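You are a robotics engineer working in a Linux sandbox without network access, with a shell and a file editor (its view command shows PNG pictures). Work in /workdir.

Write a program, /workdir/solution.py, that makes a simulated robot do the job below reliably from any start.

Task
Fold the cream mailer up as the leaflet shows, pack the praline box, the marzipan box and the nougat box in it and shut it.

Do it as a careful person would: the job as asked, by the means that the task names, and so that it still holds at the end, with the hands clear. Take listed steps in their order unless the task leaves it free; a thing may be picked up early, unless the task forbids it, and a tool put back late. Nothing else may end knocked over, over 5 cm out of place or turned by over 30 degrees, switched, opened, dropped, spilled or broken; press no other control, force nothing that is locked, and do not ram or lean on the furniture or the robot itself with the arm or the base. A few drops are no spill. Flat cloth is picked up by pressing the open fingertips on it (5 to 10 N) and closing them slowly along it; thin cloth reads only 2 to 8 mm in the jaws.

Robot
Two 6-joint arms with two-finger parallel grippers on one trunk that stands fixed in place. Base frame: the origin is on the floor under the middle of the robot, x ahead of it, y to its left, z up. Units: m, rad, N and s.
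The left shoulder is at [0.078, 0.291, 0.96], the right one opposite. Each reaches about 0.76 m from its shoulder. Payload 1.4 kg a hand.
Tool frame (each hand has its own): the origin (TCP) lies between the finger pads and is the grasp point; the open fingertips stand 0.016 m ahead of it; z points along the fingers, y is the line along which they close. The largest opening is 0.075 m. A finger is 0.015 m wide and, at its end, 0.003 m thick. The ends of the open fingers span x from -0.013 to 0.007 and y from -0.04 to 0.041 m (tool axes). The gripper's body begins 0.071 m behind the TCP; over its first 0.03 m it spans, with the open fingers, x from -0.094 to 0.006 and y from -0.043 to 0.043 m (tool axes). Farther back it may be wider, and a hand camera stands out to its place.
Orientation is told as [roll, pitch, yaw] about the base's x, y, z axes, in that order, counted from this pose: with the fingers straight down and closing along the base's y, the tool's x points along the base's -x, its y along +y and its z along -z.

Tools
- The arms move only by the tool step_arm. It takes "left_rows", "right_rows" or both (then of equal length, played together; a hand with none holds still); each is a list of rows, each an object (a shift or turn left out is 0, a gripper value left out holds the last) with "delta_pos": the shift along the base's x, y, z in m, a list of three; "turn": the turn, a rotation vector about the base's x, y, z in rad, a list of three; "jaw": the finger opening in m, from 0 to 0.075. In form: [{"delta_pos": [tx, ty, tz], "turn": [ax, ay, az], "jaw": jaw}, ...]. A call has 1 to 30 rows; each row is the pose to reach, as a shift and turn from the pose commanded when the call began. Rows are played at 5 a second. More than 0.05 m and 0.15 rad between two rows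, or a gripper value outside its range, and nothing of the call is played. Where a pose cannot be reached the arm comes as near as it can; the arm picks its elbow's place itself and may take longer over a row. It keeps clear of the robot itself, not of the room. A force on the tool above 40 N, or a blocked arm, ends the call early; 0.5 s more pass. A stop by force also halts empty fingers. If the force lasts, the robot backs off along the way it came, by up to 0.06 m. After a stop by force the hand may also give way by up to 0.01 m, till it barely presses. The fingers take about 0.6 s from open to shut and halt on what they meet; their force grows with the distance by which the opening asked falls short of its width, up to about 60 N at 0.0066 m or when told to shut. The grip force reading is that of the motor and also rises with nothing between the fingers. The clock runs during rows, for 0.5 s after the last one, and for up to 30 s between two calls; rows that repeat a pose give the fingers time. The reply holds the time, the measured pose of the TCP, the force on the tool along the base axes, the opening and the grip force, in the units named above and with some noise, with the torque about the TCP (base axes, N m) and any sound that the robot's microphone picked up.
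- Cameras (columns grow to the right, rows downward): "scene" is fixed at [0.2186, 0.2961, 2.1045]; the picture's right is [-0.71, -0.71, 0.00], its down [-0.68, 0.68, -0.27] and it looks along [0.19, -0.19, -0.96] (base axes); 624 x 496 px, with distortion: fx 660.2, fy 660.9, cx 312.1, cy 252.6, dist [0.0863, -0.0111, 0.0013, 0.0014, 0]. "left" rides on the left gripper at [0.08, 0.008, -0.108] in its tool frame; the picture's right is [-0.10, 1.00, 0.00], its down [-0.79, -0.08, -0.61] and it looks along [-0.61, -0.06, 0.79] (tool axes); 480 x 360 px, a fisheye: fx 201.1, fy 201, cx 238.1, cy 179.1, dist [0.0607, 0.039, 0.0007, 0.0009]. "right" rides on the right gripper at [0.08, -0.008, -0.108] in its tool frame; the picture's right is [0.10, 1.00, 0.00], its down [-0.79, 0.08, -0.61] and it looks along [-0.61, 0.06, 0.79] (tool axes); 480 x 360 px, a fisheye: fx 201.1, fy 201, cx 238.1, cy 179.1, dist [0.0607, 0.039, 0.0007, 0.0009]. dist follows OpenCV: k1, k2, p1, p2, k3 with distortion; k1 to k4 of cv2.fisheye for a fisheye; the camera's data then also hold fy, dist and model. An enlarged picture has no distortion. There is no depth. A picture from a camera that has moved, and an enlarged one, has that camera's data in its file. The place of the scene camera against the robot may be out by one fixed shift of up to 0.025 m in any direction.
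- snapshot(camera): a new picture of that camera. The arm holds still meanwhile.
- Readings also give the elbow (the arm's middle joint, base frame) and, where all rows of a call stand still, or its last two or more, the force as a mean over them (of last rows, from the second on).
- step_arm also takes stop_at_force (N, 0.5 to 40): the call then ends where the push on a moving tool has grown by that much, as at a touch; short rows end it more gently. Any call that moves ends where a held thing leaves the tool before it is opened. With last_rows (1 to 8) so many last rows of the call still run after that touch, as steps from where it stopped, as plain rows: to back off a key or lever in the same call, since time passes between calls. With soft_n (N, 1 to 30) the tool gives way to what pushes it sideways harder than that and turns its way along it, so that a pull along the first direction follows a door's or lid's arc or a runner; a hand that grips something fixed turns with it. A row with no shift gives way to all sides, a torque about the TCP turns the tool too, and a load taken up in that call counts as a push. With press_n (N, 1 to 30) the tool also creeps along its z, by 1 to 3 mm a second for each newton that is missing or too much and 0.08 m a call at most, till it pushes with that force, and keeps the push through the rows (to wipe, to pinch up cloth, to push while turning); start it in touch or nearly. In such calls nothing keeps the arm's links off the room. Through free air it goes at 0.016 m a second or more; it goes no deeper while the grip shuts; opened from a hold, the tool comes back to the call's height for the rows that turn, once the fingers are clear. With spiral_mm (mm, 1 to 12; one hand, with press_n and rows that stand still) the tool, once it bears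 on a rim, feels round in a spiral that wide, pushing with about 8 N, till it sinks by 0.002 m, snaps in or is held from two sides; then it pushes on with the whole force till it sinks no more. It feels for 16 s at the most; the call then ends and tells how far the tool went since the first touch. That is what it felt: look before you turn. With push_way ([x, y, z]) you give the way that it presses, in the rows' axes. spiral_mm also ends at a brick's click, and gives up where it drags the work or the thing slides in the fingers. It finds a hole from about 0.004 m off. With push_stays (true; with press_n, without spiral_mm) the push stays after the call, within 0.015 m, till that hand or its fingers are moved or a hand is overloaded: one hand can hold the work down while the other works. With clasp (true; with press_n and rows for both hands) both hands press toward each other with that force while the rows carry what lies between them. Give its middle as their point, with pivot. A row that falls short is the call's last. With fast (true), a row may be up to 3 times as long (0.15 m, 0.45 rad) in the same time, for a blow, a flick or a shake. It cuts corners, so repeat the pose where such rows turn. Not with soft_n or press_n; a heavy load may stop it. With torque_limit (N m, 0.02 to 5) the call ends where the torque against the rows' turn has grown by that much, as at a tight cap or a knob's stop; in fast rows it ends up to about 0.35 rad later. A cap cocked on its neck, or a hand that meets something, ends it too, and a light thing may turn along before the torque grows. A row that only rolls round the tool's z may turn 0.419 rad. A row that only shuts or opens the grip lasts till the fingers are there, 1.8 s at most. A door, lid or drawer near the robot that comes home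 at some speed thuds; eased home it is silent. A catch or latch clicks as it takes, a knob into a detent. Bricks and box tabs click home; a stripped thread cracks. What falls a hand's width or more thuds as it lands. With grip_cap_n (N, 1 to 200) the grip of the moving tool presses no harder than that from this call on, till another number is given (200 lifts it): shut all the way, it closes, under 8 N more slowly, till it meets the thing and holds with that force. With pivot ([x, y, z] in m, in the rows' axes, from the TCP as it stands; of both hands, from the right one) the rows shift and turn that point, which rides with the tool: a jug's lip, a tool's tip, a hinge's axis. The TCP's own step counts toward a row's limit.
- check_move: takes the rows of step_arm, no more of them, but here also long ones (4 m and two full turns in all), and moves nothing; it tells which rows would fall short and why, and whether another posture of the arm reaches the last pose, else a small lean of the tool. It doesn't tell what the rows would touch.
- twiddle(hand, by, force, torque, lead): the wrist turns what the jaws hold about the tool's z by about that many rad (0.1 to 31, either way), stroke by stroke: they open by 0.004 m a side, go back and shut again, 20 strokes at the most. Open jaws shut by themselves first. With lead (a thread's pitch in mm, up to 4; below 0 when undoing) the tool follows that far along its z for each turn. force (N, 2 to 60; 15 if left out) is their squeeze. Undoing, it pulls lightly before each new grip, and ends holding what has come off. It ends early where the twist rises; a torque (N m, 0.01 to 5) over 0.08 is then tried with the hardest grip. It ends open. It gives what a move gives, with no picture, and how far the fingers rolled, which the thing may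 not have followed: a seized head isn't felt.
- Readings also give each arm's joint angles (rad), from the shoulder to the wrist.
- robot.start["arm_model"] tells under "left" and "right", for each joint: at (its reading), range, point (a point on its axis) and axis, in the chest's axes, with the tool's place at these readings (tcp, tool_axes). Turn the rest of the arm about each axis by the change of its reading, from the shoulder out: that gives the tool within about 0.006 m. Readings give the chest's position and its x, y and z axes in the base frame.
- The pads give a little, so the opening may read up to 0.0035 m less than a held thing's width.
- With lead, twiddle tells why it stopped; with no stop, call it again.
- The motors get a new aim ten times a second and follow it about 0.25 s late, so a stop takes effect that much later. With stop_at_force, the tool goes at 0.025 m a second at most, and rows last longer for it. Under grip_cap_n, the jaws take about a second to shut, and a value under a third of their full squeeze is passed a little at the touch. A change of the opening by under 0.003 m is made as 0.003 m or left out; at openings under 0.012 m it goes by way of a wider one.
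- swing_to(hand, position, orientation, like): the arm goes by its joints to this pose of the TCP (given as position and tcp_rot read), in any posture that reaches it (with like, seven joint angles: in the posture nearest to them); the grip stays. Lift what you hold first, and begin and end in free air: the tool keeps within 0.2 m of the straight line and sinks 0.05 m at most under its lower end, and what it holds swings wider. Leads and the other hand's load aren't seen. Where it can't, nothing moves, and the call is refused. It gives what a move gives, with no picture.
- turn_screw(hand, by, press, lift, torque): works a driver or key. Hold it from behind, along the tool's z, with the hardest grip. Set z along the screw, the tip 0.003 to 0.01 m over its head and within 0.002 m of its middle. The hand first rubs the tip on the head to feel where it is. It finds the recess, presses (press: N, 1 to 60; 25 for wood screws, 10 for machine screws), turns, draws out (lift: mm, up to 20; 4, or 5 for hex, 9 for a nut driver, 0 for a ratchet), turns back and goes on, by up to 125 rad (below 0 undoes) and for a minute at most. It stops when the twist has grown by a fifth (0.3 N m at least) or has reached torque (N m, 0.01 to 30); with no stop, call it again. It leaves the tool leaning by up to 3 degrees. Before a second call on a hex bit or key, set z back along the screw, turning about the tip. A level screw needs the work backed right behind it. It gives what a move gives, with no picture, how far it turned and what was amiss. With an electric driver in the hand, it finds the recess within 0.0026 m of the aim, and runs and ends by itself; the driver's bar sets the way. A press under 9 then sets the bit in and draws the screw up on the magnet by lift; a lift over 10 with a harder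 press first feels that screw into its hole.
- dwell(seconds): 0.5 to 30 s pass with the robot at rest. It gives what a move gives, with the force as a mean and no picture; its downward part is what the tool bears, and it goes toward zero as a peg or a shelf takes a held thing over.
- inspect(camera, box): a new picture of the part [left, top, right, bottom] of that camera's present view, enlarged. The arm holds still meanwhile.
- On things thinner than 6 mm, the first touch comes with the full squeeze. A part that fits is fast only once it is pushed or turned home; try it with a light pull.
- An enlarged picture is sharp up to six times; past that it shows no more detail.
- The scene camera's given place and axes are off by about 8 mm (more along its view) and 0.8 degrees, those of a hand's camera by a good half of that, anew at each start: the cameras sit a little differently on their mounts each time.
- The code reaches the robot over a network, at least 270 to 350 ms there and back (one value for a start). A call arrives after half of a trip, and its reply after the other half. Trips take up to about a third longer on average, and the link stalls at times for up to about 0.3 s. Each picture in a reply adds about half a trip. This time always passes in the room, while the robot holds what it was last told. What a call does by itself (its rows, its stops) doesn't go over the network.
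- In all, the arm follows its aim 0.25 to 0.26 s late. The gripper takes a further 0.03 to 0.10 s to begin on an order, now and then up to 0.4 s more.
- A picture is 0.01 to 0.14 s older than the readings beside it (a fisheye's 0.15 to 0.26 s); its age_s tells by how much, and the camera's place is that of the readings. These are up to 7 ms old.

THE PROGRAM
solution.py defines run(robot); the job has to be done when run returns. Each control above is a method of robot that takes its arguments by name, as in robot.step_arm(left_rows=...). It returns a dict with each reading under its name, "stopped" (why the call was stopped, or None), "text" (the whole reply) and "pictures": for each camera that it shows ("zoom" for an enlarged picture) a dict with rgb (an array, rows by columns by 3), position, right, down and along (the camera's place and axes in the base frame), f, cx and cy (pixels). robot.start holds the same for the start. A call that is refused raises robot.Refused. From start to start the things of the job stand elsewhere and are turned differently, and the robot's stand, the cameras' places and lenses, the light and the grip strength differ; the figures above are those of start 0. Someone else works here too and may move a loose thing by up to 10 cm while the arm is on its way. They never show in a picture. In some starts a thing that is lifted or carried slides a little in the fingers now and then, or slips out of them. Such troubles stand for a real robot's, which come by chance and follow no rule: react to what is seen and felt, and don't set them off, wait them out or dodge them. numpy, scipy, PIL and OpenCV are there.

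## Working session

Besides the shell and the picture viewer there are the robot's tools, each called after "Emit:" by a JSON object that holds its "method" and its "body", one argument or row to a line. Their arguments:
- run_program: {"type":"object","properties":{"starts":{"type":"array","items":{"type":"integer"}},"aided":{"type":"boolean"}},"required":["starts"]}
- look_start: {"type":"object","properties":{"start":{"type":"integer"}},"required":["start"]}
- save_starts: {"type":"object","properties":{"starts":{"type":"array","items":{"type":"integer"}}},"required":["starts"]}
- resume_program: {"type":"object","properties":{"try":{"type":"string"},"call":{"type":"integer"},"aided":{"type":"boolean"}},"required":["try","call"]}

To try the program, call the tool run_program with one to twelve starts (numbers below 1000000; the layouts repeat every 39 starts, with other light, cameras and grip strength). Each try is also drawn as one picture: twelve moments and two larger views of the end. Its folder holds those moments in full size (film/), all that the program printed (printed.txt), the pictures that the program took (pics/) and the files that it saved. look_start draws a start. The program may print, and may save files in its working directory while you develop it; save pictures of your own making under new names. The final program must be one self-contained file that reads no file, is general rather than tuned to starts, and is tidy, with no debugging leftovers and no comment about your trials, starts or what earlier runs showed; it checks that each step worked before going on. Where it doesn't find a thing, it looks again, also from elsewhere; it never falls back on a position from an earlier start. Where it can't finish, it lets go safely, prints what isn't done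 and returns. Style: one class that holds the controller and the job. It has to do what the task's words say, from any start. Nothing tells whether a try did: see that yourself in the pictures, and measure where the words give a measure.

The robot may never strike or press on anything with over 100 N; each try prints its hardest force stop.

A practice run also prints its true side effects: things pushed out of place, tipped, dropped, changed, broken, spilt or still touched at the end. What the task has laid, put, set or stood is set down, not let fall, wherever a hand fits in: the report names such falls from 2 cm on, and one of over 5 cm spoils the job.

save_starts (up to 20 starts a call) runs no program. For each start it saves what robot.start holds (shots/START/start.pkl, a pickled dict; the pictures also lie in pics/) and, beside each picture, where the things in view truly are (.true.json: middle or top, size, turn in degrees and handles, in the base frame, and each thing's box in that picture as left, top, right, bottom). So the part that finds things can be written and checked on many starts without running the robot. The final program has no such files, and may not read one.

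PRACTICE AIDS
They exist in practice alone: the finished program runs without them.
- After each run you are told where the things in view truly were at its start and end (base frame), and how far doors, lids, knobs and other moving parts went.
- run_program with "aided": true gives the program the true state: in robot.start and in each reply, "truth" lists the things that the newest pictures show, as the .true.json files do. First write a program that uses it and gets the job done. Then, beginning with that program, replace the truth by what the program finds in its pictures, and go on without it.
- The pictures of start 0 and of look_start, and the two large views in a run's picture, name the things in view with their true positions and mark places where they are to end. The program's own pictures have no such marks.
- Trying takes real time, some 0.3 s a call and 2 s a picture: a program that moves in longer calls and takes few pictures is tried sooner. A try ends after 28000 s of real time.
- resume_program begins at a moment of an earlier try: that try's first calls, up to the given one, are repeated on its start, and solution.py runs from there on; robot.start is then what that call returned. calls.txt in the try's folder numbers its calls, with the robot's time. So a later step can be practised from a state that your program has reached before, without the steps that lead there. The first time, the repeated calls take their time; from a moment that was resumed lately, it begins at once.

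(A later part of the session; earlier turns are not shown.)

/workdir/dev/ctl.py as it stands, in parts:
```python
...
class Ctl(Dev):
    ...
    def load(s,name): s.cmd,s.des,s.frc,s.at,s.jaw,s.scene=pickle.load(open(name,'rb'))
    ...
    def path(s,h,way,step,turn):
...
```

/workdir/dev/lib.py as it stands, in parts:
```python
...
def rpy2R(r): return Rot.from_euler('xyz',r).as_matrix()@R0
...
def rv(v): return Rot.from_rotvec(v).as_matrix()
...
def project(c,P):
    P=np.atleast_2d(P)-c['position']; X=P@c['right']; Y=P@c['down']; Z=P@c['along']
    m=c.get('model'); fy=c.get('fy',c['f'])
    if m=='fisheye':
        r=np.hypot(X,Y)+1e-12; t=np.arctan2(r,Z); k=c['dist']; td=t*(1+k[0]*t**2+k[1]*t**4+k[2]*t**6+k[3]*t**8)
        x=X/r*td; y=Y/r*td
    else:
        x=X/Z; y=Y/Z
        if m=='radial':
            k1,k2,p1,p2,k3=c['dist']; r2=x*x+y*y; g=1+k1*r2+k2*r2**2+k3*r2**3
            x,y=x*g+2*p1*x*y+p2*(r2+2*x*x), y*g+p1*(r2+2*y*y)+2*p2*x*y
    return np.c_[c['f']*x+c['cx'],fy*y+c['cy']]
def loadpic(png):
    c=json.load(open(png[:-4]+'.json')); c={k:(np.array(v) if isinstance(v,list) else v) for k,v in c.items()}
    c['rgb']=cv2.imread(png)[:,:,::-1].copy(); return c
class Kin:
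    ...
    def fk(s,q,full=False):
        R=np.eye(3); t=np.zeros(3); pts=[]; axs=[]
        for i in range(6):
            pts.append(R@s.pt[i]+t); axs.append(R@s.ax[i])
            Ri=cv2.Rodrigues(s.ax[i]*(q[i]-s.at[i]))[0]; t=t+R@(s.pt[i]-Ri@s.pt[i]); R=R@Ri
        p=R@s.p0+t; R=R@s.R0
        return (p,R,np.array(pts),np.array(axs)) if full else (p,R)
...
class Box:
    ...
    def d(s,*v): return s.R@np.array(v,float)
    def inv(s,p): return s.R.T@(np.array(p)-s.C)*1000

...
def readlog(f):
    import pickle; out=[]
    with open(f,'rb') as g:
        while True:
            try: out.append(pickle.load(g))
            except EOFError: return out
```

View /tmp/m.png

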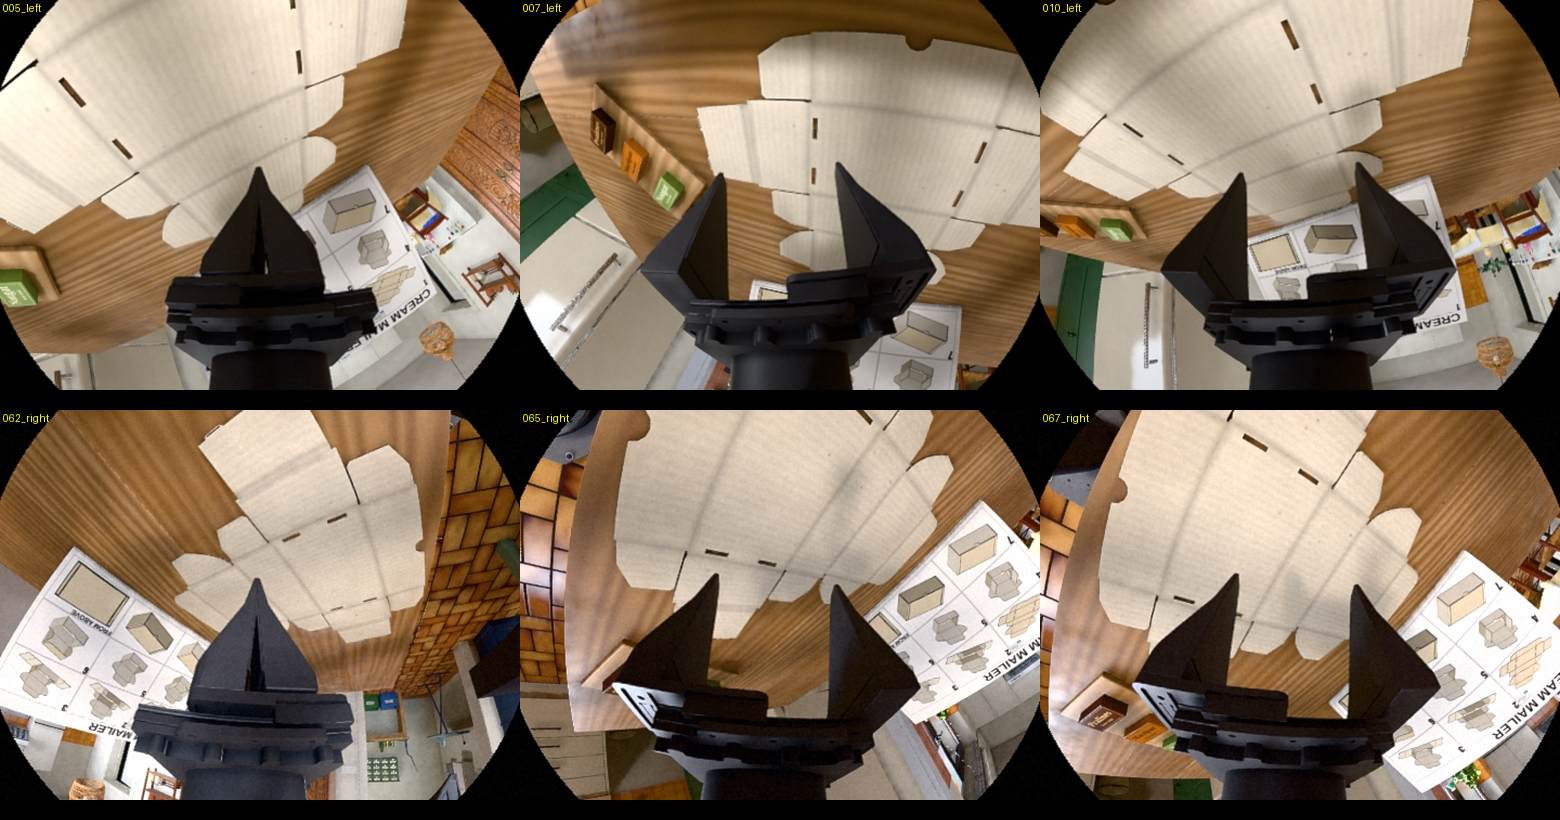

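```bash
cd /workdir; cat > /tmp/a.py <<'E'
import cv2, numpy as np
im=cv2.imread('/tmp/blank_raw.png').astype(np.float32)
g=im[...,0]/ (im[...,2]+10); b=im[...,0]
m=((g>0.6)&(b>45)).astype(np.uint8)
m=cv2.morphologyEx(m,cv2.MORPH_OPEN,np.ones((2,2)))
cs,h=cv2.findContours(m,cv2.RETR_CCOMP,cv2.CHAIN_APPROX_NONE)
sl=[c for c in cs if 300<cv2.contourArea(c)<1200]
C=[c.reshape(-1,2).mean(0) for c in sl if 700<c[0,0,1]<960]; C=np.array(sorted(C,key=lambda p:(p[0]>700,p[1]))); print(C)
A=cv2.getAffineTransform if 0 else None
c0=C.mean(0); eu=(C[2]+C[3]-C[0]-C[1])/2; ev=(C[0]+C[2]-C[1]-C[3])/2; print(np.linalg.norm(eu)/2.5,np.linalg.norm(ev)/2.5,eu,ev)
eu/=np.linalg.norm(eu); ev=np.array([eu[1],-eu[0]])
c=max(cs,key=lambda c:cv2.pointPolygonTest(c,(700,850),False)*cv2.contourArea(c))
p=cv2.approxPolyDP(c,1.6,True).reshape(-1,2)-c0
print(' '.join(f'({x:.1f},{y:.1f})' for x,y in np.c_[p@eu,p@ev]/2.5))
for s in sl:
    p=s.reshape(-1,2)-c0; q=np.c_[p@eu,p@ev]/2.5; print(q.min(0).round(1),q.max(0).round(1))
E
python3 /tmp/a.py
```

```text
[[ 491.6119403   777.48507463]
 [ 489.37037037  920.23703704]
 [ 907.1641791   785.        ]
 [ 905.12030075  928.21804511]
 [1136.11538462  971.31730769]]
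166.2893166080444 57.200423169639144 [415.65108459   7.74796672] [   2.14272414 -142.98500376]
(-102.4,283.1) (-108.3,274.6) (-109.8,267.4) (-109.9,232.6) (-115.5,231.3) (-115.4,225.7) (-168.6,205.9) (-168.4,173.5) (-161.0,162.4) (-151.6,150.6) (-140.6,140.0) (-126.8,132.2) (-115.6,129.6) (-115.1,127.7) (-121.9,127.1) (-123.9,124.3) (-147.1,123.1) (-172.4,108.6) (-172.5,71.0) (-168.4,66.7) (-123.6,66.7) (-122.8,64.3) (-126.8,63.4) (-132.8,64.9) (-189.2,64.7) (-190.4,63.8) (-190.7,60.2) (-257.5,57.4) (-257.7,48.2) (-260.5,46.1) (-260.5,28.5) (-257.7,26.6) (-257.4,-9.0) (-260.6,-11.5) (-260.3,-28.3) (-257.4,-30.6) (-257.3,-39.8) (-190.4,-43.0) (-189.9,-47.0) (-129.9,-47.0) (-125.5,-45.8) (-125.1,-47.0) (-123.1,-46.9) (-123.1,-49.3) (-167.9,-49.0) (-171.8,-52.6) (-171.5,-91.0) (-146.4,-105.4) (-144.8,-105.3) (-146.0,-103.8) (-144.0,-103.3) (-144.5,-102.5) (-142.9,-100.9) (-140.9,-102.5) (-140.9,-99.7) (-140.1,-99.2) (-139.7,-101.2) (-138.5,-101.2) (-138.2,-97.6) (-137.0,-96.4) (-136.2,-96.8) (-137.0,-92.8) (-135.1,-92.4) (-135.1,-91.2) (-133.1,-91.9) (-133.0,-95.5) (-131.0,-96.3) (-129.0,-94.6) (-130.2,-94.7) (-130.3,-90.7) (-124.7,-91.4) (-121.5,-89.3) (-112.6,-93.1) (-110.2,-92.7) (-107.8,-97.0) (-109.3,-97.9) (-108.5,-98.7) (-110.9,-101.1) (-110.5,-101.9) (-108.5,-101.1) (-106.8,-103.4) (-105.2,-103.4) (-105.7,-102.6) (-104.5,-101.4) (-102.5,-102.1) (-103.2,-107.0) (-101.6,-105.3) (-101.2,-106.1) (-100.4,-105.3) (-98.0,-106.1) (-97.2,-104.8) (-95.2,-106.0) (-96.0,-104.4) (-94.0,-103.6) (-92.0,-104.4) (-90.8,-106.3) (-89.2,-105.9) (-88.0,-107.5) (-89.2,-105.9) (-87.2,-103.9) (-88.5,-102.7) (-88.1,-101.5) (-83.6,-106.6) (-82.0,-105.4) (-80.8,-105.7) (-81.6,-107.4) (-80.0,-105.7) (-82.1,-101.8) (-80.5,-100.9) (-79.3,-102.1) (-80.1,-100.1) (-78.9,-99.7) (-74.9,-101.6) (-77.7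,-102.1) (-77.2,-105.3) (-76.4,-104.5) (-75.2,-105.6) (-75.2,-107.6) (-72.8,-103.6) (-74.5,-101.6) (-74.1,-100.8) (-72.9,-101.2) (-74.1,-100.4) (-74.5,-98.0) (-73.8,-96.8) (-70.2,-94.7) (-69.8,-96.7) (-67.3,-99.1) (-67.3,-97.9) (-64.6,-96.6) (-63.8,-94.6) (-60.1,-97.4) (-62.1,-97.8) (-63.3,-99.8) (-64.1,-98.6) (-66.1,-99.1) (-66.9,-101.5) (-67.7,-99.9) (-69.3,-99.9) (-69.3,-101.1) (-70.9,-102.0) (-69.2,-103.1) (-71.6,-103.6) (-70.8,-105.2) (-68.4,-106.7) (-68.4,-105.5) (-66.4,-105.1) (-66.0,-103.9) (-65.6,-105.1) (-64.4,-105.0) (-64.4,-102.6) (-63.3,-102.2) (-62.8,-104.2) (-61.2,-105.4) (-60.0,-104.6) (-58.0,-106.5) (-56.4,-105.7) (-57.6,-104.9) (-56.4,-104.1) (-52.8,-105.6) (-52.0,-107.6) (-54.4,-107.3) (-53.1,-108.0) (-55.1,-108.5) (-52.7,-109.2) (-46.3,-108.7) (-44.8,-103.9) (-40.5,-99.4) (-34.1,-98.1) (-29.7,-99.2) (-24.4,-104.3) (-23.5,-109.1) (-15.9,-108.9) (-15.5,-108.1) (-13.1,-109.3) (51.3,-108.9) (51.7,-107.3) (76.8,-105.6) (83.2,-102.3) (69.5,-117.7) (204.6,-115.2) (207.4,-114.4) (205.2,2.4) (154.8,25.9) (176.4,49.5) (178.2,57.9) (119.3,60.4) (118.9,64.8) (60.1,64.9) (54.1,63.2) (50.9,64.3) (51.6,66.8) (98.0,66.8) (101.9,70.9) (101.2,109.3) (76.2,123.2) (52.1,124.4) (50.1,127.1) (42.5,127.8) (43.2,129.8) (50.4,130.7) (59.6,134.1) (69.8,140.7) (80.1,150.5) (89.1,161.5) (97.6,174.8) (97.4,206.4) (42.6,225.8) (42.5,231.8) (37.3,232.9) (37.5,267.7) (36.1,274.5) (31.6,282.0) (23.1,287.9) (15.5,289.3) (-6.9,289.3) (-30.7,276.1) (-33.1,276.0) (-35.1,277.6) (-34.5,289.2) (-88.2,289.0) (-96.1,287.2)
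[132.8 -38.9] [148.8 -30. ]
[ 45.6 -31.4] [50.6 -8.1]
[-120.9  -31.3] [-115.6   -8. ]
[45.3 25.8] [50.4 49.1]
[-121.1   25.9] [-115.8   49.2]
```

```bash
cd /workdir; cat > /tmp/a.py <<'E'
import sys; sys.path.insert(0,'/workdir/dev')
from lib import *
import glob, collections
D=collections.defaultdict(list)
def add(T):
    if not all(k in T for k in('cream mailer','cream mailer right outer wall','cream mailer left outer wall')): return
    a=np.array(T['cream mailer right outer wall']['centre'])-T['cream mailer left outer wall']['centre']
    B=Box(*T['cream mailer']['centre'][:2],np.degrees(np.arctan2(a[1],a[0])))
    for n,t in T.items():
        if 'pivot' in t: D[n].append(np.r_[B.inv(t['pivot'])[:2],B.inv(t['centre'])[:2],t['shut_open'],B.inv(t['handles'][0])[:2] if 'handles' in t else [0,0]])
        if 'inside' in n: D[n].append(B.inv(t['top']))
for i in range(39):
    T={}
    for f in glob.glob(f'shots/{i}/pics/*.true.json'):
        for t in json.load(open(f))['things']: T[t['name']]=t
    add(T)
for s in (4,23):
    T={}
    for r,c in readlog(f'runs/014_start{s}/log.pkl'):
        for t in r.get('truth',[]): T[t['name']]=t
    add(T)
for n,v in D.items(): print(n[13:],len(v),np.mean(v,0).round(1))
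E
python3 /tmp/a.py
```

```text
inside 34 [0.  3.9 3. ]
right front ear 33 [ 84.9 -86.3 108.8 -84.2  90.    0.  126.9 -80.1]
front wall 34 [ -0.1 -54.1  -0.  -85.3  90.    0.    0.    0. ]
right outer wall 34 [ 88.4   0.1 120.   -0.1  90.    0.    0.    0. ]
right wall top 30 [151.4  -0.  154.9   0.1  90.    0.    0.    0. ]
right inner wall 18 [158.1  -0.2 189.2   0.   90.    0.  212.3  -0.1]
left front ear 32 [ -85.   -86.2 -108.8  -84.1   90.     0.  -126.9  -80.2]
right back ear 24 [ 84.9  86.1 108.7  84.1  90.    0.  126.8  80.2]
left outer wall 34 [ -88.2    0.  -120.2   -0.1   90.     0.     0.     0. ]
back wall 34 [ 0.  54.   0.  85.7 90.   0.   0.   0. ]
left wall top 30 [-151.3   -0.1 -154.8    0.1   90.     0.     0.     0. ]
left back ear 22 [ -84.9   86.4 -108.8   84.1   90.     0.  -126.9   80.2]
left inner wall 22 [-158.1   -0.1 -189.1    0.    90.     0.  -212.4   -0. ]
right lid wing 6 [ 77.1 167.7 100.2 169.5  90.    0.  123.2 180. ]
lid 6 [  0.3 117.4   0.2 169.3  90.    0.    0.    0. ]
left lid wing 7 [ -76.9  168.  -100.1  169.8   90.     0.  -123.1  180.4]
```

```bash
cd /workdir
cat > dev/vis.py <<'E'
import numpy as np, cv2
from lib import project, rv, logR, unit
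HALF=0.0015
def _panels():
    """name: (parent, hinge point, hinge axis, outline); an outline's last side is its hinge, sides in `joined` are creases too"""
    def mirror(h): return h+[(-u,v) for u,v in h[::-1]]
    notch=[(11*np.cos(a),-117.8+11*np.sin(a)) for a in np.linspace(0,np.pi/2,4)[:-1]]
    P={'floor':(None,(0,0),(1,0),mirror([(88.3,-54),(88.3,54)])),
       'front':('floor',(0,-54),(-1,0),mirror([(86.7,-54),(86.7,-117.8)]+notch)),
       'back':('floor',(0,54),(1,0),mirror([(86.7,54),(86.7,118)])),
       'lid':('back',(0,117.4),(1,0),mirror([(78.7,117.4),(78.7,222.8)])),
       'tuck':('lid',(0,221.2),(1,0),mirror([(73.5,221.2),(73.5,258.4),(71.8,266.6),(67,273.9),(59.6,278.8),(51.3,280.4)]))}
    for s,n in((1,'R'),(-1,'L')):
        def side(pts): return [(s*u,v) for u,v in pts]
        ear=[(85,57.8),(133.1,57.8),(137.2,62),(137.2,100),(111.7,114.3),(85,115.6)]
        P['front ear'+n]=('front',(s*85,0),(0,-s),side([(u,-v) for u,v in ear]))
        P['back ear'+n]=('back',(s*85,0),(0,-s),side(ear))
        half=[(88.3,54.3),(95,56),(153,56)]
        P['outer'+n]=('floor',(s*88.3,0),(0,-s),side(half+[(u,-v) for u,v in half[::-1]]))
        P['top'+n]=('outer'+n,(s*151.3,0),(0,-s),side([(151.3,52),(158.1,52),(158.1,-52),(151.3,-52)]))
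        half=[(158.1,51.6),(221.7,48.6)]
        P['inner'+n]=('top'+n,(s*158.1,0),(0,-s),side(half+[(u,-v) for u,v in half[::-1]]))
        P['wing'+n]=('lid',(s*77,0),(0,-s),side([(77,120.6),(85.7,121.8),(95,125.2),(105.2,131.6),(115.6,141.5),(125,153),(132.9,165.3),(132.9,197.3),(77,217.3)]))
    return P
PANELS=_panels(); NAMES=list(PANELS); IDX={n:i for i,n in enumerate(NAMES)}
SLOTS=[[(a*u,b*v) for u,v in((80.6,17),(85.6,17),(85.6,40.2),(80.6,40.2))] for a in(1,-1) for b in(1,-1)]
def _raster(polys,holes=()):
    m=np.zeros((860,920),np.uint8)
    for col,ps in((1,polys),(0,holes)):
        for p in ps: cv2.fillPoly(m,[np.int32((np.array(p)+[230,130])*2*16)],col,shift=4)
    return m
MASK=np.array([_raster([PANELS[n][3]]) for n in NAMES]); BLANK=_raster([PANELS[n][3] for n in NAMES],SLOTS)
def lookup(M,uv,*k):
    i=np.clip(np.rint((uv[...,1]*1000+130)*2),0,859).astype(int); j=np.clip(np.rint((uv[...,0]*1000+230)*2),0,919).astype(int)
    return M[k+(i,j)]
def _samples(gap=3.5):
    out=[]
    for k,poly in [(IDX[n],PANELS[n][3]) for n in NAMES]+[(0,s) for s in SLOTS]:
        p=np.array(poly,float)
        for a,b in zip(p,np.roll(p,-1,0)):
            L=np.linalg.norm(b-a); t=(b-a)/L; n=int(round(L/gap))
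            for f in (np.arange(n)+.5)/max(n,1):
                c=a+(b-a)*f
                for sg in(1,-1):
                    o=sg*np.array([t[1],-t[0]])
                    if lookup(BLANK,(c-1.2*o)/1000) and not lookup(BLANK,(c+0.9*o)/1000): out.append((k,*c/1000,*t,*o))
    out=np.array(out); z=np.zeros((len(out),1))
    return out[:,0].astype(int),np.c_[out[:,1:3],z],np.c_[out[:,3:5],z],np.c_[out[:,5:7],z]
SK,SP,ST,SO=_samples()
def frames(pose,ang):
    """pose: x, y, yaw; ang: radians per panel. gives R, t per panel for flat mid-plane coordinates"""
    R=np.zeros((len(NAMES),3,3)); t=np.zeros((len(NAMES),3))
    R[0]=cv2.Rodrigues(np.array([0,0,float(pose[2])]))[0]; t[0]=[pose[0],pose[1],0.72+HALF]
    for k,n in enumerate(NAMES):
        par,h,ax,_=PANELS[n]
        if par is None: continue
        j=IDX[par]; h=np.array([h[0],h[1],0])/1000; Q=cv2.Rodrigues(np.array([ax[0],ax[1],0.])*ang[k])[0]
        R[k]=R[j]@Q; t[k]=t[j]+R[j]@(h-Q@h)
    return R,t
def hits(R,t,C,P):
    """distance ratio along C->P at which each panel is met (inf if not)"""
    c=np.einsum('kji,kj->ki',R,C-t); d=np.einsum('kji,nj->kni',R,P-C)
    s=-c[:,None,2]/np.where(np.abs(d[...,2])<1e-9,1e-9,d[...,2])
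    uv=c[:,None,:2]+s[...,None]*d[...,:2]
    inside=lookup(MASK,uv,np.arange(len(R))[:,None])>0
    return np.where(inside&(s>0),s,np.inf)
def moved(c,rot,shift,about):
    Q=rv(rot); c=dict(c); c['position']=about+Q@(c['position']-about)+shift
    for k in('right','down','along'): c[k]=Q@c[k]
    return c
def edge_points(R,t,C,sel=slice(None)):
    k=SK[sel]; n=R[k,:,2]; P=np.einsum('nij,nj->ni',R[k],SP[sel])+t[k]
    side=np.sign(np.einsum('ni,ni->n',n,C-P))
    return P+HALF*side[:,None]*n,np.einsum('nij,nj->ni',R[k],ST[sel]),np.einsum('nij,nj->ni',R[k],SO[sel]),n*side[:,None]
def draw(c,pose,ang,scale=2):
    im=cv2.resize(c['rgb'],None,fx=scale,fy=scale,interpolation=cv2.INTER_CUBIC); R,t=frames(pose,ang)
    P,T,O,N=edge_points(R,t,c['position']); s=hits(R,t,c['position'],P); s[SK,np.arange(len(SK))]=np.inf
    for u,v in zip(project(c,P),s.min(0)>0.99):
        if v and np.isfinite(u).all() and abs(u).max()<3000: cv2.circle(im,tuple(np.int32(((u+.5)*scale-.5)*16)),16,(0,0,255),-1,cv2.LINE_AA,4)
    return im
def sample(im,uv):
    uv=np.ascontiguousarray(uv,np.float32); sh=uv.shape[:-1]; uv=uv.reshape(-1,1,2) if uv.ndim==2 else uv
    return cv2.remap(im,uv,None,cv2.INTER_LINEAR,borderMode=cv2.BORDER_REPLICATE).reshape(sh+im.shape[2:])
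def prepare(c):
    g=cv2.GaussianBlur(c['rgb'].astype(np.float32),(0,0),0.7)
    c['blue']=g[...,2].copy(); c['grey']=g.mean(2); c['pale']=(g[...,2]+4)/(g[...,0]+8)
    dark=(g.max(2)<50).astype(np.uint8); c['dark']=cv2.dilate(cv2.morphologyEx(dark,cv2.MORPH_OPEN,np.ones((5,5))),np.ones((5,5))).astype(np.float32)
    return c
def match(c,pose,ang,reach):
    R,t=frames(pose,ang); C=c['position']; P,T,O,N=edge_points(R,t,C)
    s=hits(R,t,C,P); s[SK,np.arange(len(SK))]=np.inf
    u=project(c,P); tu=project(c,P+0.001*T)-u; ou=project(c,P+0.001*O)-u
    nu=np.c_[tu[:,1],-tu[:,0]]/np.linalg.norm(tu,axis=1)[:,None]; sg=np.einsum('ni,ni->n',nu,ou); nu*=np.sign(sg)[:,None]
    H,W=c['grey'].shape
    ok=(s.min(0)>0.99)&(u[:,0]>3)&(u[:,0]<W-4)&(u[:,1]>3)&(u[:,1]<H-4)&((P-C)@c['along']>0.02)&(np.abs(sg)>0.12)
    i=np.flatnonzero(ok); r=np.arange(-reach-2,reach+2.1,0.5)
    line=u[i,None]+r[:,None]*nu[i,None]
    b=sample(c['blue'],line); pale=sample(c['pale'],line); dark=sample(c['dark'],line)
    g=(b[:,:-4]-b[:,4:])/(b[:,:-4]+15)*(pale[:,:-4]>0.5)*(dark[:,2:-2]<0.1); r=r[2:-2]
    j=np.clip(np.argmax(g*np.exp(-0.5*(r/(reach+1))**2),1),1,len(r)-2); a=np.arange(len(i))
    gg=b[:,:-4]-b[:,4:]
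    for _ in range(2): j=np.clip(j+np.argmax([gg[a,j-1],gg[a,j],gg[a,j+1]],0)-1,1,len(r)-2)
    den=gg[a,j-1]-2*gg[a,j]+gg[a,j+1]; off=r[j]+0.5*np.clip(0.5*(gg[a,j-1]-gg[a,j+1])/np.minimum(den,-1e-3),-1,1)
    good=g[a,j]>0.12
    return i[good],(u[i]+off[:,None]*nu[i])[good],nu[i][good],len(i)
def fit_camera(c,pose,ang,about,x=None,reaches=(24,16,10,6,4,2.5,2)):
    x=np.zeros(6) if x is None else x.copy(); R,t=frames(pose,ang); prior=1/np.r_[[0.08]*3,[0.01]*3]
    for reach in reaches:
        cc=moved(c,x[:3],x[3:],about); i,m,nu,n=match(cc,pose,ang,reach); P=edge_points(R,t,cc['position'],i)[0]
        def res(x): return np.einsum('ni,ni->n',project(moved(c,x[:3],x[3:],about),P)-m,nu)
        for it in range(4):
            r=res(x); J=np.array([(res(x+1e-5*e)-r)/1e-5 for e in np.eye(6)]).T; sc=reach/4; w=1/(1+(r/sc)**2)**2/sc**2
            x-=np.linalg.solve(J.T@(w[:,None]*J)+np.diag(prior**2),J.T@(w*r)+prior**2*x)
    r=res(x)
    return x,i,r,n
E
cat > /tmp/a.py <<'E'
import sys; sys.path.insert(0,'/workdir/dev')
from vis import *
from lib import *
import glob,pickle
print(len(SK))
out={}
for s,pose in ((4,(0.3732,0.062,np.radians(-86.72))),(23,(0.426,0.114,np.radians(-80.3)))):
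    L=[r for r,c in readlog(f'runs/014_start{s}/log.pkl') if 'snap' in r]; ang=np.zeros(len(NAMES)); ims=[]
    fs=sorted(f for f in glob.glob(f'runs/014_start{s}/pics/*.png') if '000_' not in f and 'scene' not in f)
    for r,f in zip(L,fs):
        h=r['snap']; c=prepare(loadpic(f)); p=np.array(r[h+'_position']); R=rpy2R(r[h+'_tcp_rot']); t0=time.time()
        x,i,res,n=fit_camera(c,pose,ang,p)
        q=np.array(r[h+'_joint angles'])[[0,1,3,4,5,6]]
        out.setdefault((s,h),[]).append((x,q,p,R,np.mean(abs(res)<1)*len(i)/n,f,i,res))
        if len(out[s,h])<=9: print(s,h[0],np.degrees(x[:3]).round(1),(x[3:]*1000).round(1),'tool',np.degrees(R.T@x[:3]).round(1),(R.T@x[3:]*1000).round(1),n,(abs(res)<1).sum(),np.median(abs(res)).round(2))
        ims.append(draw(moved(c,x[:3],x[3:],p),pose,ang))
    if s==4: cv2.imwrite('/tmp/m.png',np.hstack([ims[1][:520],ims[25][:520]])[:,:,::-1])
print(time.time()-t0)
pickle.dump(out,open('/tmp/cal.pkl','wb'))
E
python3 /tmp/a.py
```

```text
674
4 l [2.  0.6 0.7] [4.5 5.  1.7] tool [-2.   1.   0.2] [-3.8  5.6  1.7] 427 366 0.24
4 l [2.5 1.2 0.5] [ 3.6  5.3 -2.3] tool [-2.6  0.8 -0.7] [-4.   5.4  0.4] 590 483 0.27
4 l [1.6 1.1 0.5] [ 0.1  4.7 -0.2] tool [-1.4  1.5  0.2] [1.2 4.5 0. ] 534 439 0.25
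4 l [0.8 1.9 0.2] [ 1.1  6.8 -0.2] tool [-2.  -0.2 -0.3] [-6.8  1.2 -0.7] 502 435 0.32
4 l [0.2 2.  0. ] [ 1.9  3.9 -0.1] tool [-1.6  1.  -0.6] [-4.1  0.8 -1. ] 505 441 0.29
4 l [2.3 1.1 0.6] [4.1 6.6 0.3] tool [-2.5 -0.5 -0.1] [-7.2  2.7  0.5] 668 548 0.26
4 l [1.1 1.2 0.3] [ 1.   6.3 -0.5] tool [-1.6 -0.   0.5] [-4.7  3.6  2.3] 391 363 0.22
4 l [1.7 0.7 0.5] [4.7 5.3 3.7] tool [-1.6  1.  -0.3] [-4.3  6.4 -2.2] 674 503 0.24
4 l [1.5 0.5 0.4] [4.1 7.  2.3] tool [-0.9  1.2 -0.3] [ 0.3  8.4 -1. ] 674 342 0.16
4 r [-0.6 -0.1 -2. ] [1.5 1.5 3.5] tool [ 0.3 -0.3  2.1] [-0.3  1.9 -3.6] 659 543 0.26
4 r [ 0.7  0.8 -0.9] [-7.2 -2.9  4.7] tool [0.1 0.4 1.4] [ 3.2 -2.1 -8.2] 565 485 0.23
4 r [ 0.1  0.3 -1.9] [-4.9 -4.   6.4] tool [-0.   0.1  1.9] [ 5.5 -1.7 -6.9] 674 556 0.22
4 r [ 0.1  0.4 -1.9] [-4.9 -0.6  1.5] tool [0.5 0.5 1.8] [ 4.1 -0.9 -3. ] 586 511 0.27
4 r [ 0.3 -0.3 -1.8] [-0.1  2.6  4.5] tool [-0.2  0.1  1.8] [ 1.   1.5 -4.9] 466 393 0.25
4 r [-0.1  0.5 -1.6] [-2.1  0.1  2.2] tool [ 0.5 -0.4  1.5] [ 1.2 -0.6 -2.8] 668 385 0.19
4 r [ 0.   0.4 -1.8] [ 3.5 -3.   7. ] tool [-0.1  0.1  1.9] [-1.9  2.6 -7.8] 382 354 0.15
4 r [-0.   0.3 -1.7] [-4.   1.1  0.9] tool [ 0.6 -0.3  1.6] [ 3.5 -1.  -2.2] 674 456 0.22
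4 r [-0.1  0.9 -1.6] [-2.7 -4.   8.1] tool [0.3 0.2 1.8] [ 1.6 -1.6 -9.2] 674 535 0.21
23 l [ 2.3  2.4 -3.8] [-7.9  1.   6.4] tool [-0.7  0.9  5. ] [ 5.9  2.8 -7.8] 463 380 0.21
23 l [ 1.2 -1.2 -4.6] [-5.8  2.6  5.2] tool [-1.   0.4  4.8] [ 5.5  0.9 -6.1] 566 468 0.24
23 l [ 2.6  0.5 -4.4] [-10.    3.2   4.4] tool [-0.3  0.8  5.1] [ 7.6  1.1 -8.5] 560 458 0.24
23 l [ 1.1 -0.3 -4.9] [-7.1 -6.6  9.6] tool [-0.5  0.2  5. ] [ 9.4  1.8 -9.7] 559 492 0.31
23 l [ 3.1 -0.5 -4.3] [-5.3 -4.9  3. ] tool [-0.7 -0.7  5.2] [ 6.5  1.3 -4. ] 674 517 0.24
23 l [ 1.3  1.6 -4.4] [-4.6 -9.3  6.3] tool [-0.8 -0.3  4.8] [ 8.4 -0.3 -8.8] 658 504 0.27
23 l [ 0.2 -1.4 -4.7] [-7.6 -2.6  8.7] tool [0.  0.5 4.9] [ 8.3  1.6 -8.2] 567 528 0.23
23 l [ 1.7  0.6 -4.7] [-7.6 -3.8  6.9] tool [-0.9  0.1  4.9] [ 7.   0.6 -8.4] 674 520 0.26
23 l [ 1.8  1.9 -4.6] [-10.   -6.5   4.6] tool [-0.3  0.7  5.2] [ 8.3  2.  -9.5] 458 438 0.31
23 r [ 1.8 -2.8 -2.3] [-3.   8.3 -0.2] tool [ 2.2 -2.8  1.9] [-5.8  6.5  1.4] 651 583 0.27
23 r [ 3.1 -2.  -1.9] [1.  6.1 5.6] tool [-2.8  0.5  3. ] [ 3.1  6.1 -4.7] 462 413 0.24
23 r [ 2.  -1.7 -1.7] [-0.7  8.6  3.2] tool [-2.6 -0.   1.7] [ 7.3  5.5 -1.4] 548 438 0.25
23 r [ 2.6 -2.2 -1.7] [-3.1  9.7  5.1] tool [ 0.3 -3.3  2. ] [-5.8  9.3 -3.2] 667 578 0.24
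23 r [ 2.8 -1.6 -1.5] [-0.5  5.9  9.7] tool [-2.5 -1.3  2.1] [ 0.1  9.6 -6.2] 517 466 0.2
23 r [ 1.4 -2.7 -1.9] [-0.7  9.9 -2.2] tool [-0.4 -3.2  1.7] [-2.5  9.4  3. ] 674 569 0.23
23 r [ 2.8 -1.2 -1.8] [-2.2  9.4  3. ] tool [-2.5  0.6  2.5] [ 8.6  5.  -1.9] 669 470 0.14
23 r [ 1.2 -2.3 -1.7] [ 2.   1.3 -1.1] tool [-3.   0.4  1. ] [0.2 2.3 1.3] 382 357 0.18
23 r [ 1.4 -1.8 -1.9] [1.7 5.2 2.4] tool [-2.2 -1.6  1.2] [ 0.7  5.9 -0.3] 674 556 0.23
0.034627676010131836
```

View /tmp/m.png

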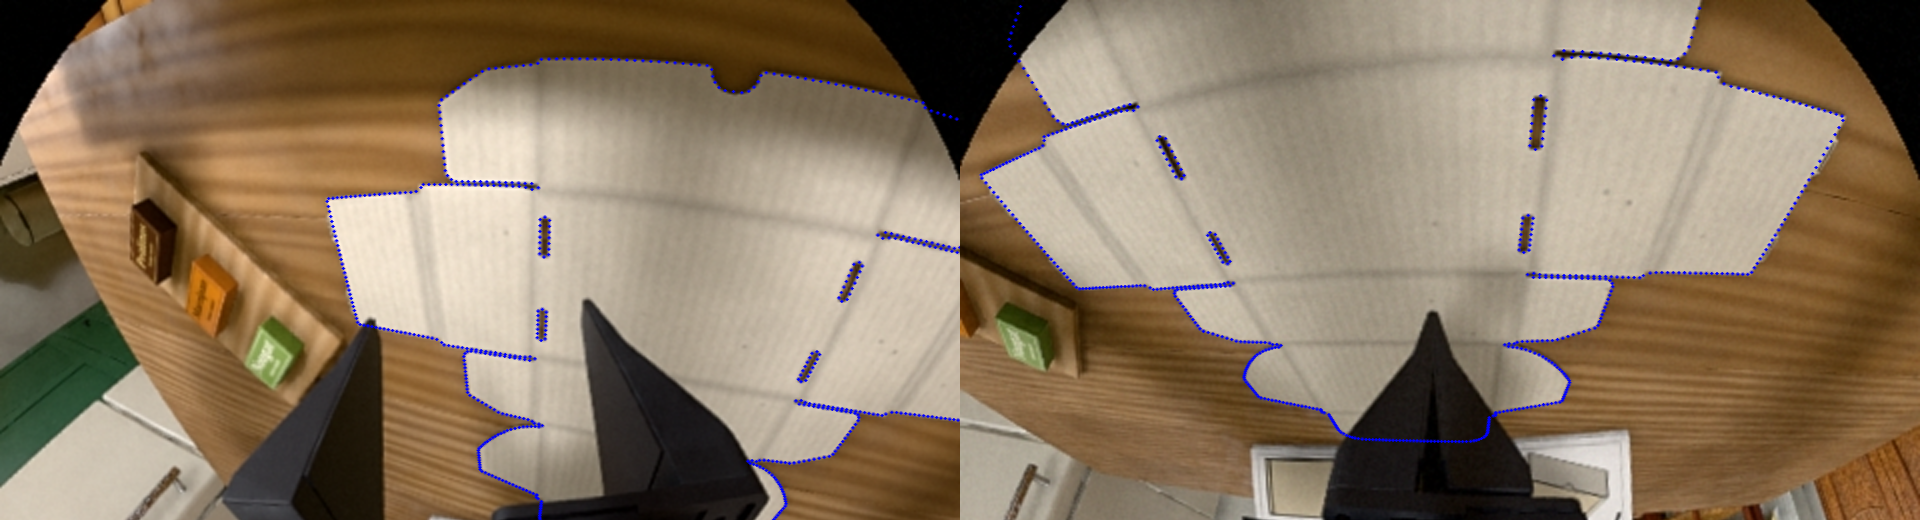

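```bash
cd /workdir; cat > /tmp/a.py <<'E'
import sys; sys.path.insert(0,'/workdir/dev')
from lib import *
import pickle
out=pickle.load(open('/tmp/cal.pkl','rb'))
for (s,h),D in out.items():
    K=Kin(pickle.load(open(f'shots/{s}/start.pkl','rb'))['arm_model'][h])
    rows=[];Y=[];Js=[];Ms=[];Q=[];G=[]
    for x,q,p,R,qual,f,i,res in D:
        if qual<0.5: continue
        pp,RR,pts,axs=K.fk(q,True); J=np.r_[axs.T,np.cross(axs,p-pts).T]
        M=np.zeros((6,6)); M[:3,:3]=R; M[3:,3:]=R
        com=p+R@[-0.04,0,-0.1]; g=np.cross(axs,com-pts)@[0,0,-8.0]
        Js.append(J); Ms.append(M); Y.append(x); Q.append(q); G.append(g)
    Js=np.array(Js);Ms=np.array(Ms);Y=np.array(Y);G=np.array(G); w=np.r_[[1/0.002]*3,[1/0.0005]*3]
    def fit(A,pri,name):
        AA=(A*w[None,:,None]).reshape(-1,A.shape[2]); b=(Y*w).ravel()
        c=np.linalg.solve(AA.T@AA+np.diag(1/np.array(pri)**2),AA.T@b); r=Y-A@c
        print(s,h,name,len(Y),'rms deg',np.degrees(r[:,:3].std(0)).round(2),'mm',(r[:,3:].std(0)*1000).round(1)); return c,r
    fit(np.tile(np.eye(6),(len(Y),1,1)),[1]*6,'const')
    c,r=fit(np.concatenate([Js,Ms],2),[.05]*6+[.008]*3+[.004]*3,'joint+mount'); print('    ',(c*1000).round(1))
    c,r=fit(np.concatenate([Js,Ms,np.tile(np.eye(6),(len(Y),1,1))],2),[.05]*6+[.008]*3+[.004]*3+[0.01]*3+[0.005]*3,'+base'); print('    ',(c*1000).round(1))
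    c,r=fit(np.concatenate([Js,Ms,np.tile(np.eye(6),(len(Y),1,1)),Js*G[:,None,:],Js*np.tanh(G/0.05)[:,None,:]],2),[.05]*6+[.008]*3+[.004]*3+[0.01]*3+[0.005]*3+[0.02]*6+[0.01]*6,'+sag'); print('    ',(c*1000).round(1))
E
python3 /tmp/a.py
```

```text
4 left const 21 rms deg [0.62 0.47 0.23] mm [1.8 1.4 2. ]
4 left joint+mount 21 rms deg [0.41 0.22 0.24] mm [1.1 1.4 1. ]
     [ -8.8  15.3 -19.7  33.8  13.5  -3.   -4.6   2.    0.2  -2.3  -0.7  -0.7]
4 left +base 21 rms deg [0.29 0.12 0.22] mm [0.8 1.  0.9]
     [ -1.2  13.9   2.9  29.7   5.2   9.4  -4.5   0.7  -0.   -2.1  -0.9  -1.5  -1.3 -17.8  -3.8   8.4  -0.1   4.1]
4 left +sag 21 rms deg [0.21 0.15 0.22] mm [0.8 1.  0.7]
     [ -0.2   1.9  19.3  36.6   6.8   7.3  -4.    1.9  -0.2  -1.9  -1.   -0.2  -3.3 -20.1  -1.1   8.6   0.1   3.4   0.    3.2 -12.1  16.3   1.9   0.1   0.    0.1
   0.8   2.3   1.8   0.3]
4 right const 22 rms deg [0.43 0.5  0.29] mm [2.7 3.5 2.1]
4 right joint+mount 22 rms deg [0.33 0.22 0.22] mm [1.3 1.  1.1]
     [ -8.9   7.1  11.6 -12.7   1.3  23.4  -1.7   3.    0.1   4.9   2.1 -10.3]
4 right +base 22 rms deg [0.28 0.15 0.15] mm [0.7 1.1 0.8]
     [  1.4  14.1  13.7 -17.  -11.2  34.7  -0.9   2.4   0.4   4.5   2.1  -8.   -6.5 -13.6  -0.8   4.6  -5.    5.4]
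4 right +sag 22 rms deg [0.17 0.12 0.15] mm [0.5 1.1 0.6]
     [  1.9 -12.3  25.4 -10.7  -5.1  32.4  -1.9   2.9   0.3   4.5   2.4  -6.2  -2.4  -9.3  -3.2   4.4  -4.2   3.7   0.    5.1  -6.3   8.9  -2.4   1.8   0.   -0.5
   1.    2.6   3.    8.5]
23 left const 22 rms deg [0.9  1.26 0.26] mm [2.6 4.6 2.3]
23 left joint+mount 22 rms deg [0.39 0.16 0.24] mm [1.9 1.  0.8]
     [  0.3  15.  -18.5  13.8   3.7 -82.7  -1.8   2.6   2.3   7.3  -1.7  -9.4]
23 left +base 22 rms deg [0.28 0.13 0.22] mm [0.9 1.  0.7]
     [-10.   15.2  -4.8  13.4  -4.1 -88.   -0.2   2.5   2.8   6.8  -1.2  -8.7   1.5 -15.1  -2.    2.4  -5.6   4. ]
23 left +sag 22 rms deg [0.17 0.14 0.21] mm [0.9 1.1 0.6]
     [ -9.2   4.5   9.3  15.4  -3.5 -89.   -0.2   3.4   2.6   6.9  -1.3  -6.6   0.3 -17.4  -0.5   2.7  -5.4   4.8   0.    2.4  -8.2  16.5   9.   -0.    0.    0.2
   0.4   1.5   2.    0.6]
23 right const 22 rms deg [0.59 0.53 0.23] mm [2.4 2.8 3.7]
23 right joint+mount 22 rms deg [0.26 0.21 0.23] mm [2.2 2.4 1.9]
     [ 13.2 -37.3  65.1 -77.6   3.3  46.2   4.9  -2.1   0.2  -0.9   1.4   1.6]
23 right +base 22 rms deg [0.19 0.09 0.16] mm [0.7 1.1 0.5]
     [  6.4  15.3   1.7 -70.6  -3.4  36.6   7.7   2.7   0.7  -1.9   2.3   3.9  -2.1  -7.1  -4.7 -11.7  -6.5   9.2]
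23 right +sag 22 rms deg [0.15 0.09 0.14] mm [0.6 1.1 0.4]
     [  6.9   0.7   6.1 -68.7  -1.3  36.5   7.8   2.8   0.6  -1.8   2.4   5.2  -0.2  -5.8  -5.4 -11.5  -6.1   8.6   0.    2.3  -1.1   6.3   6.7   1.5   0.    0.
   0.2   0.2   1.    8.2]
```

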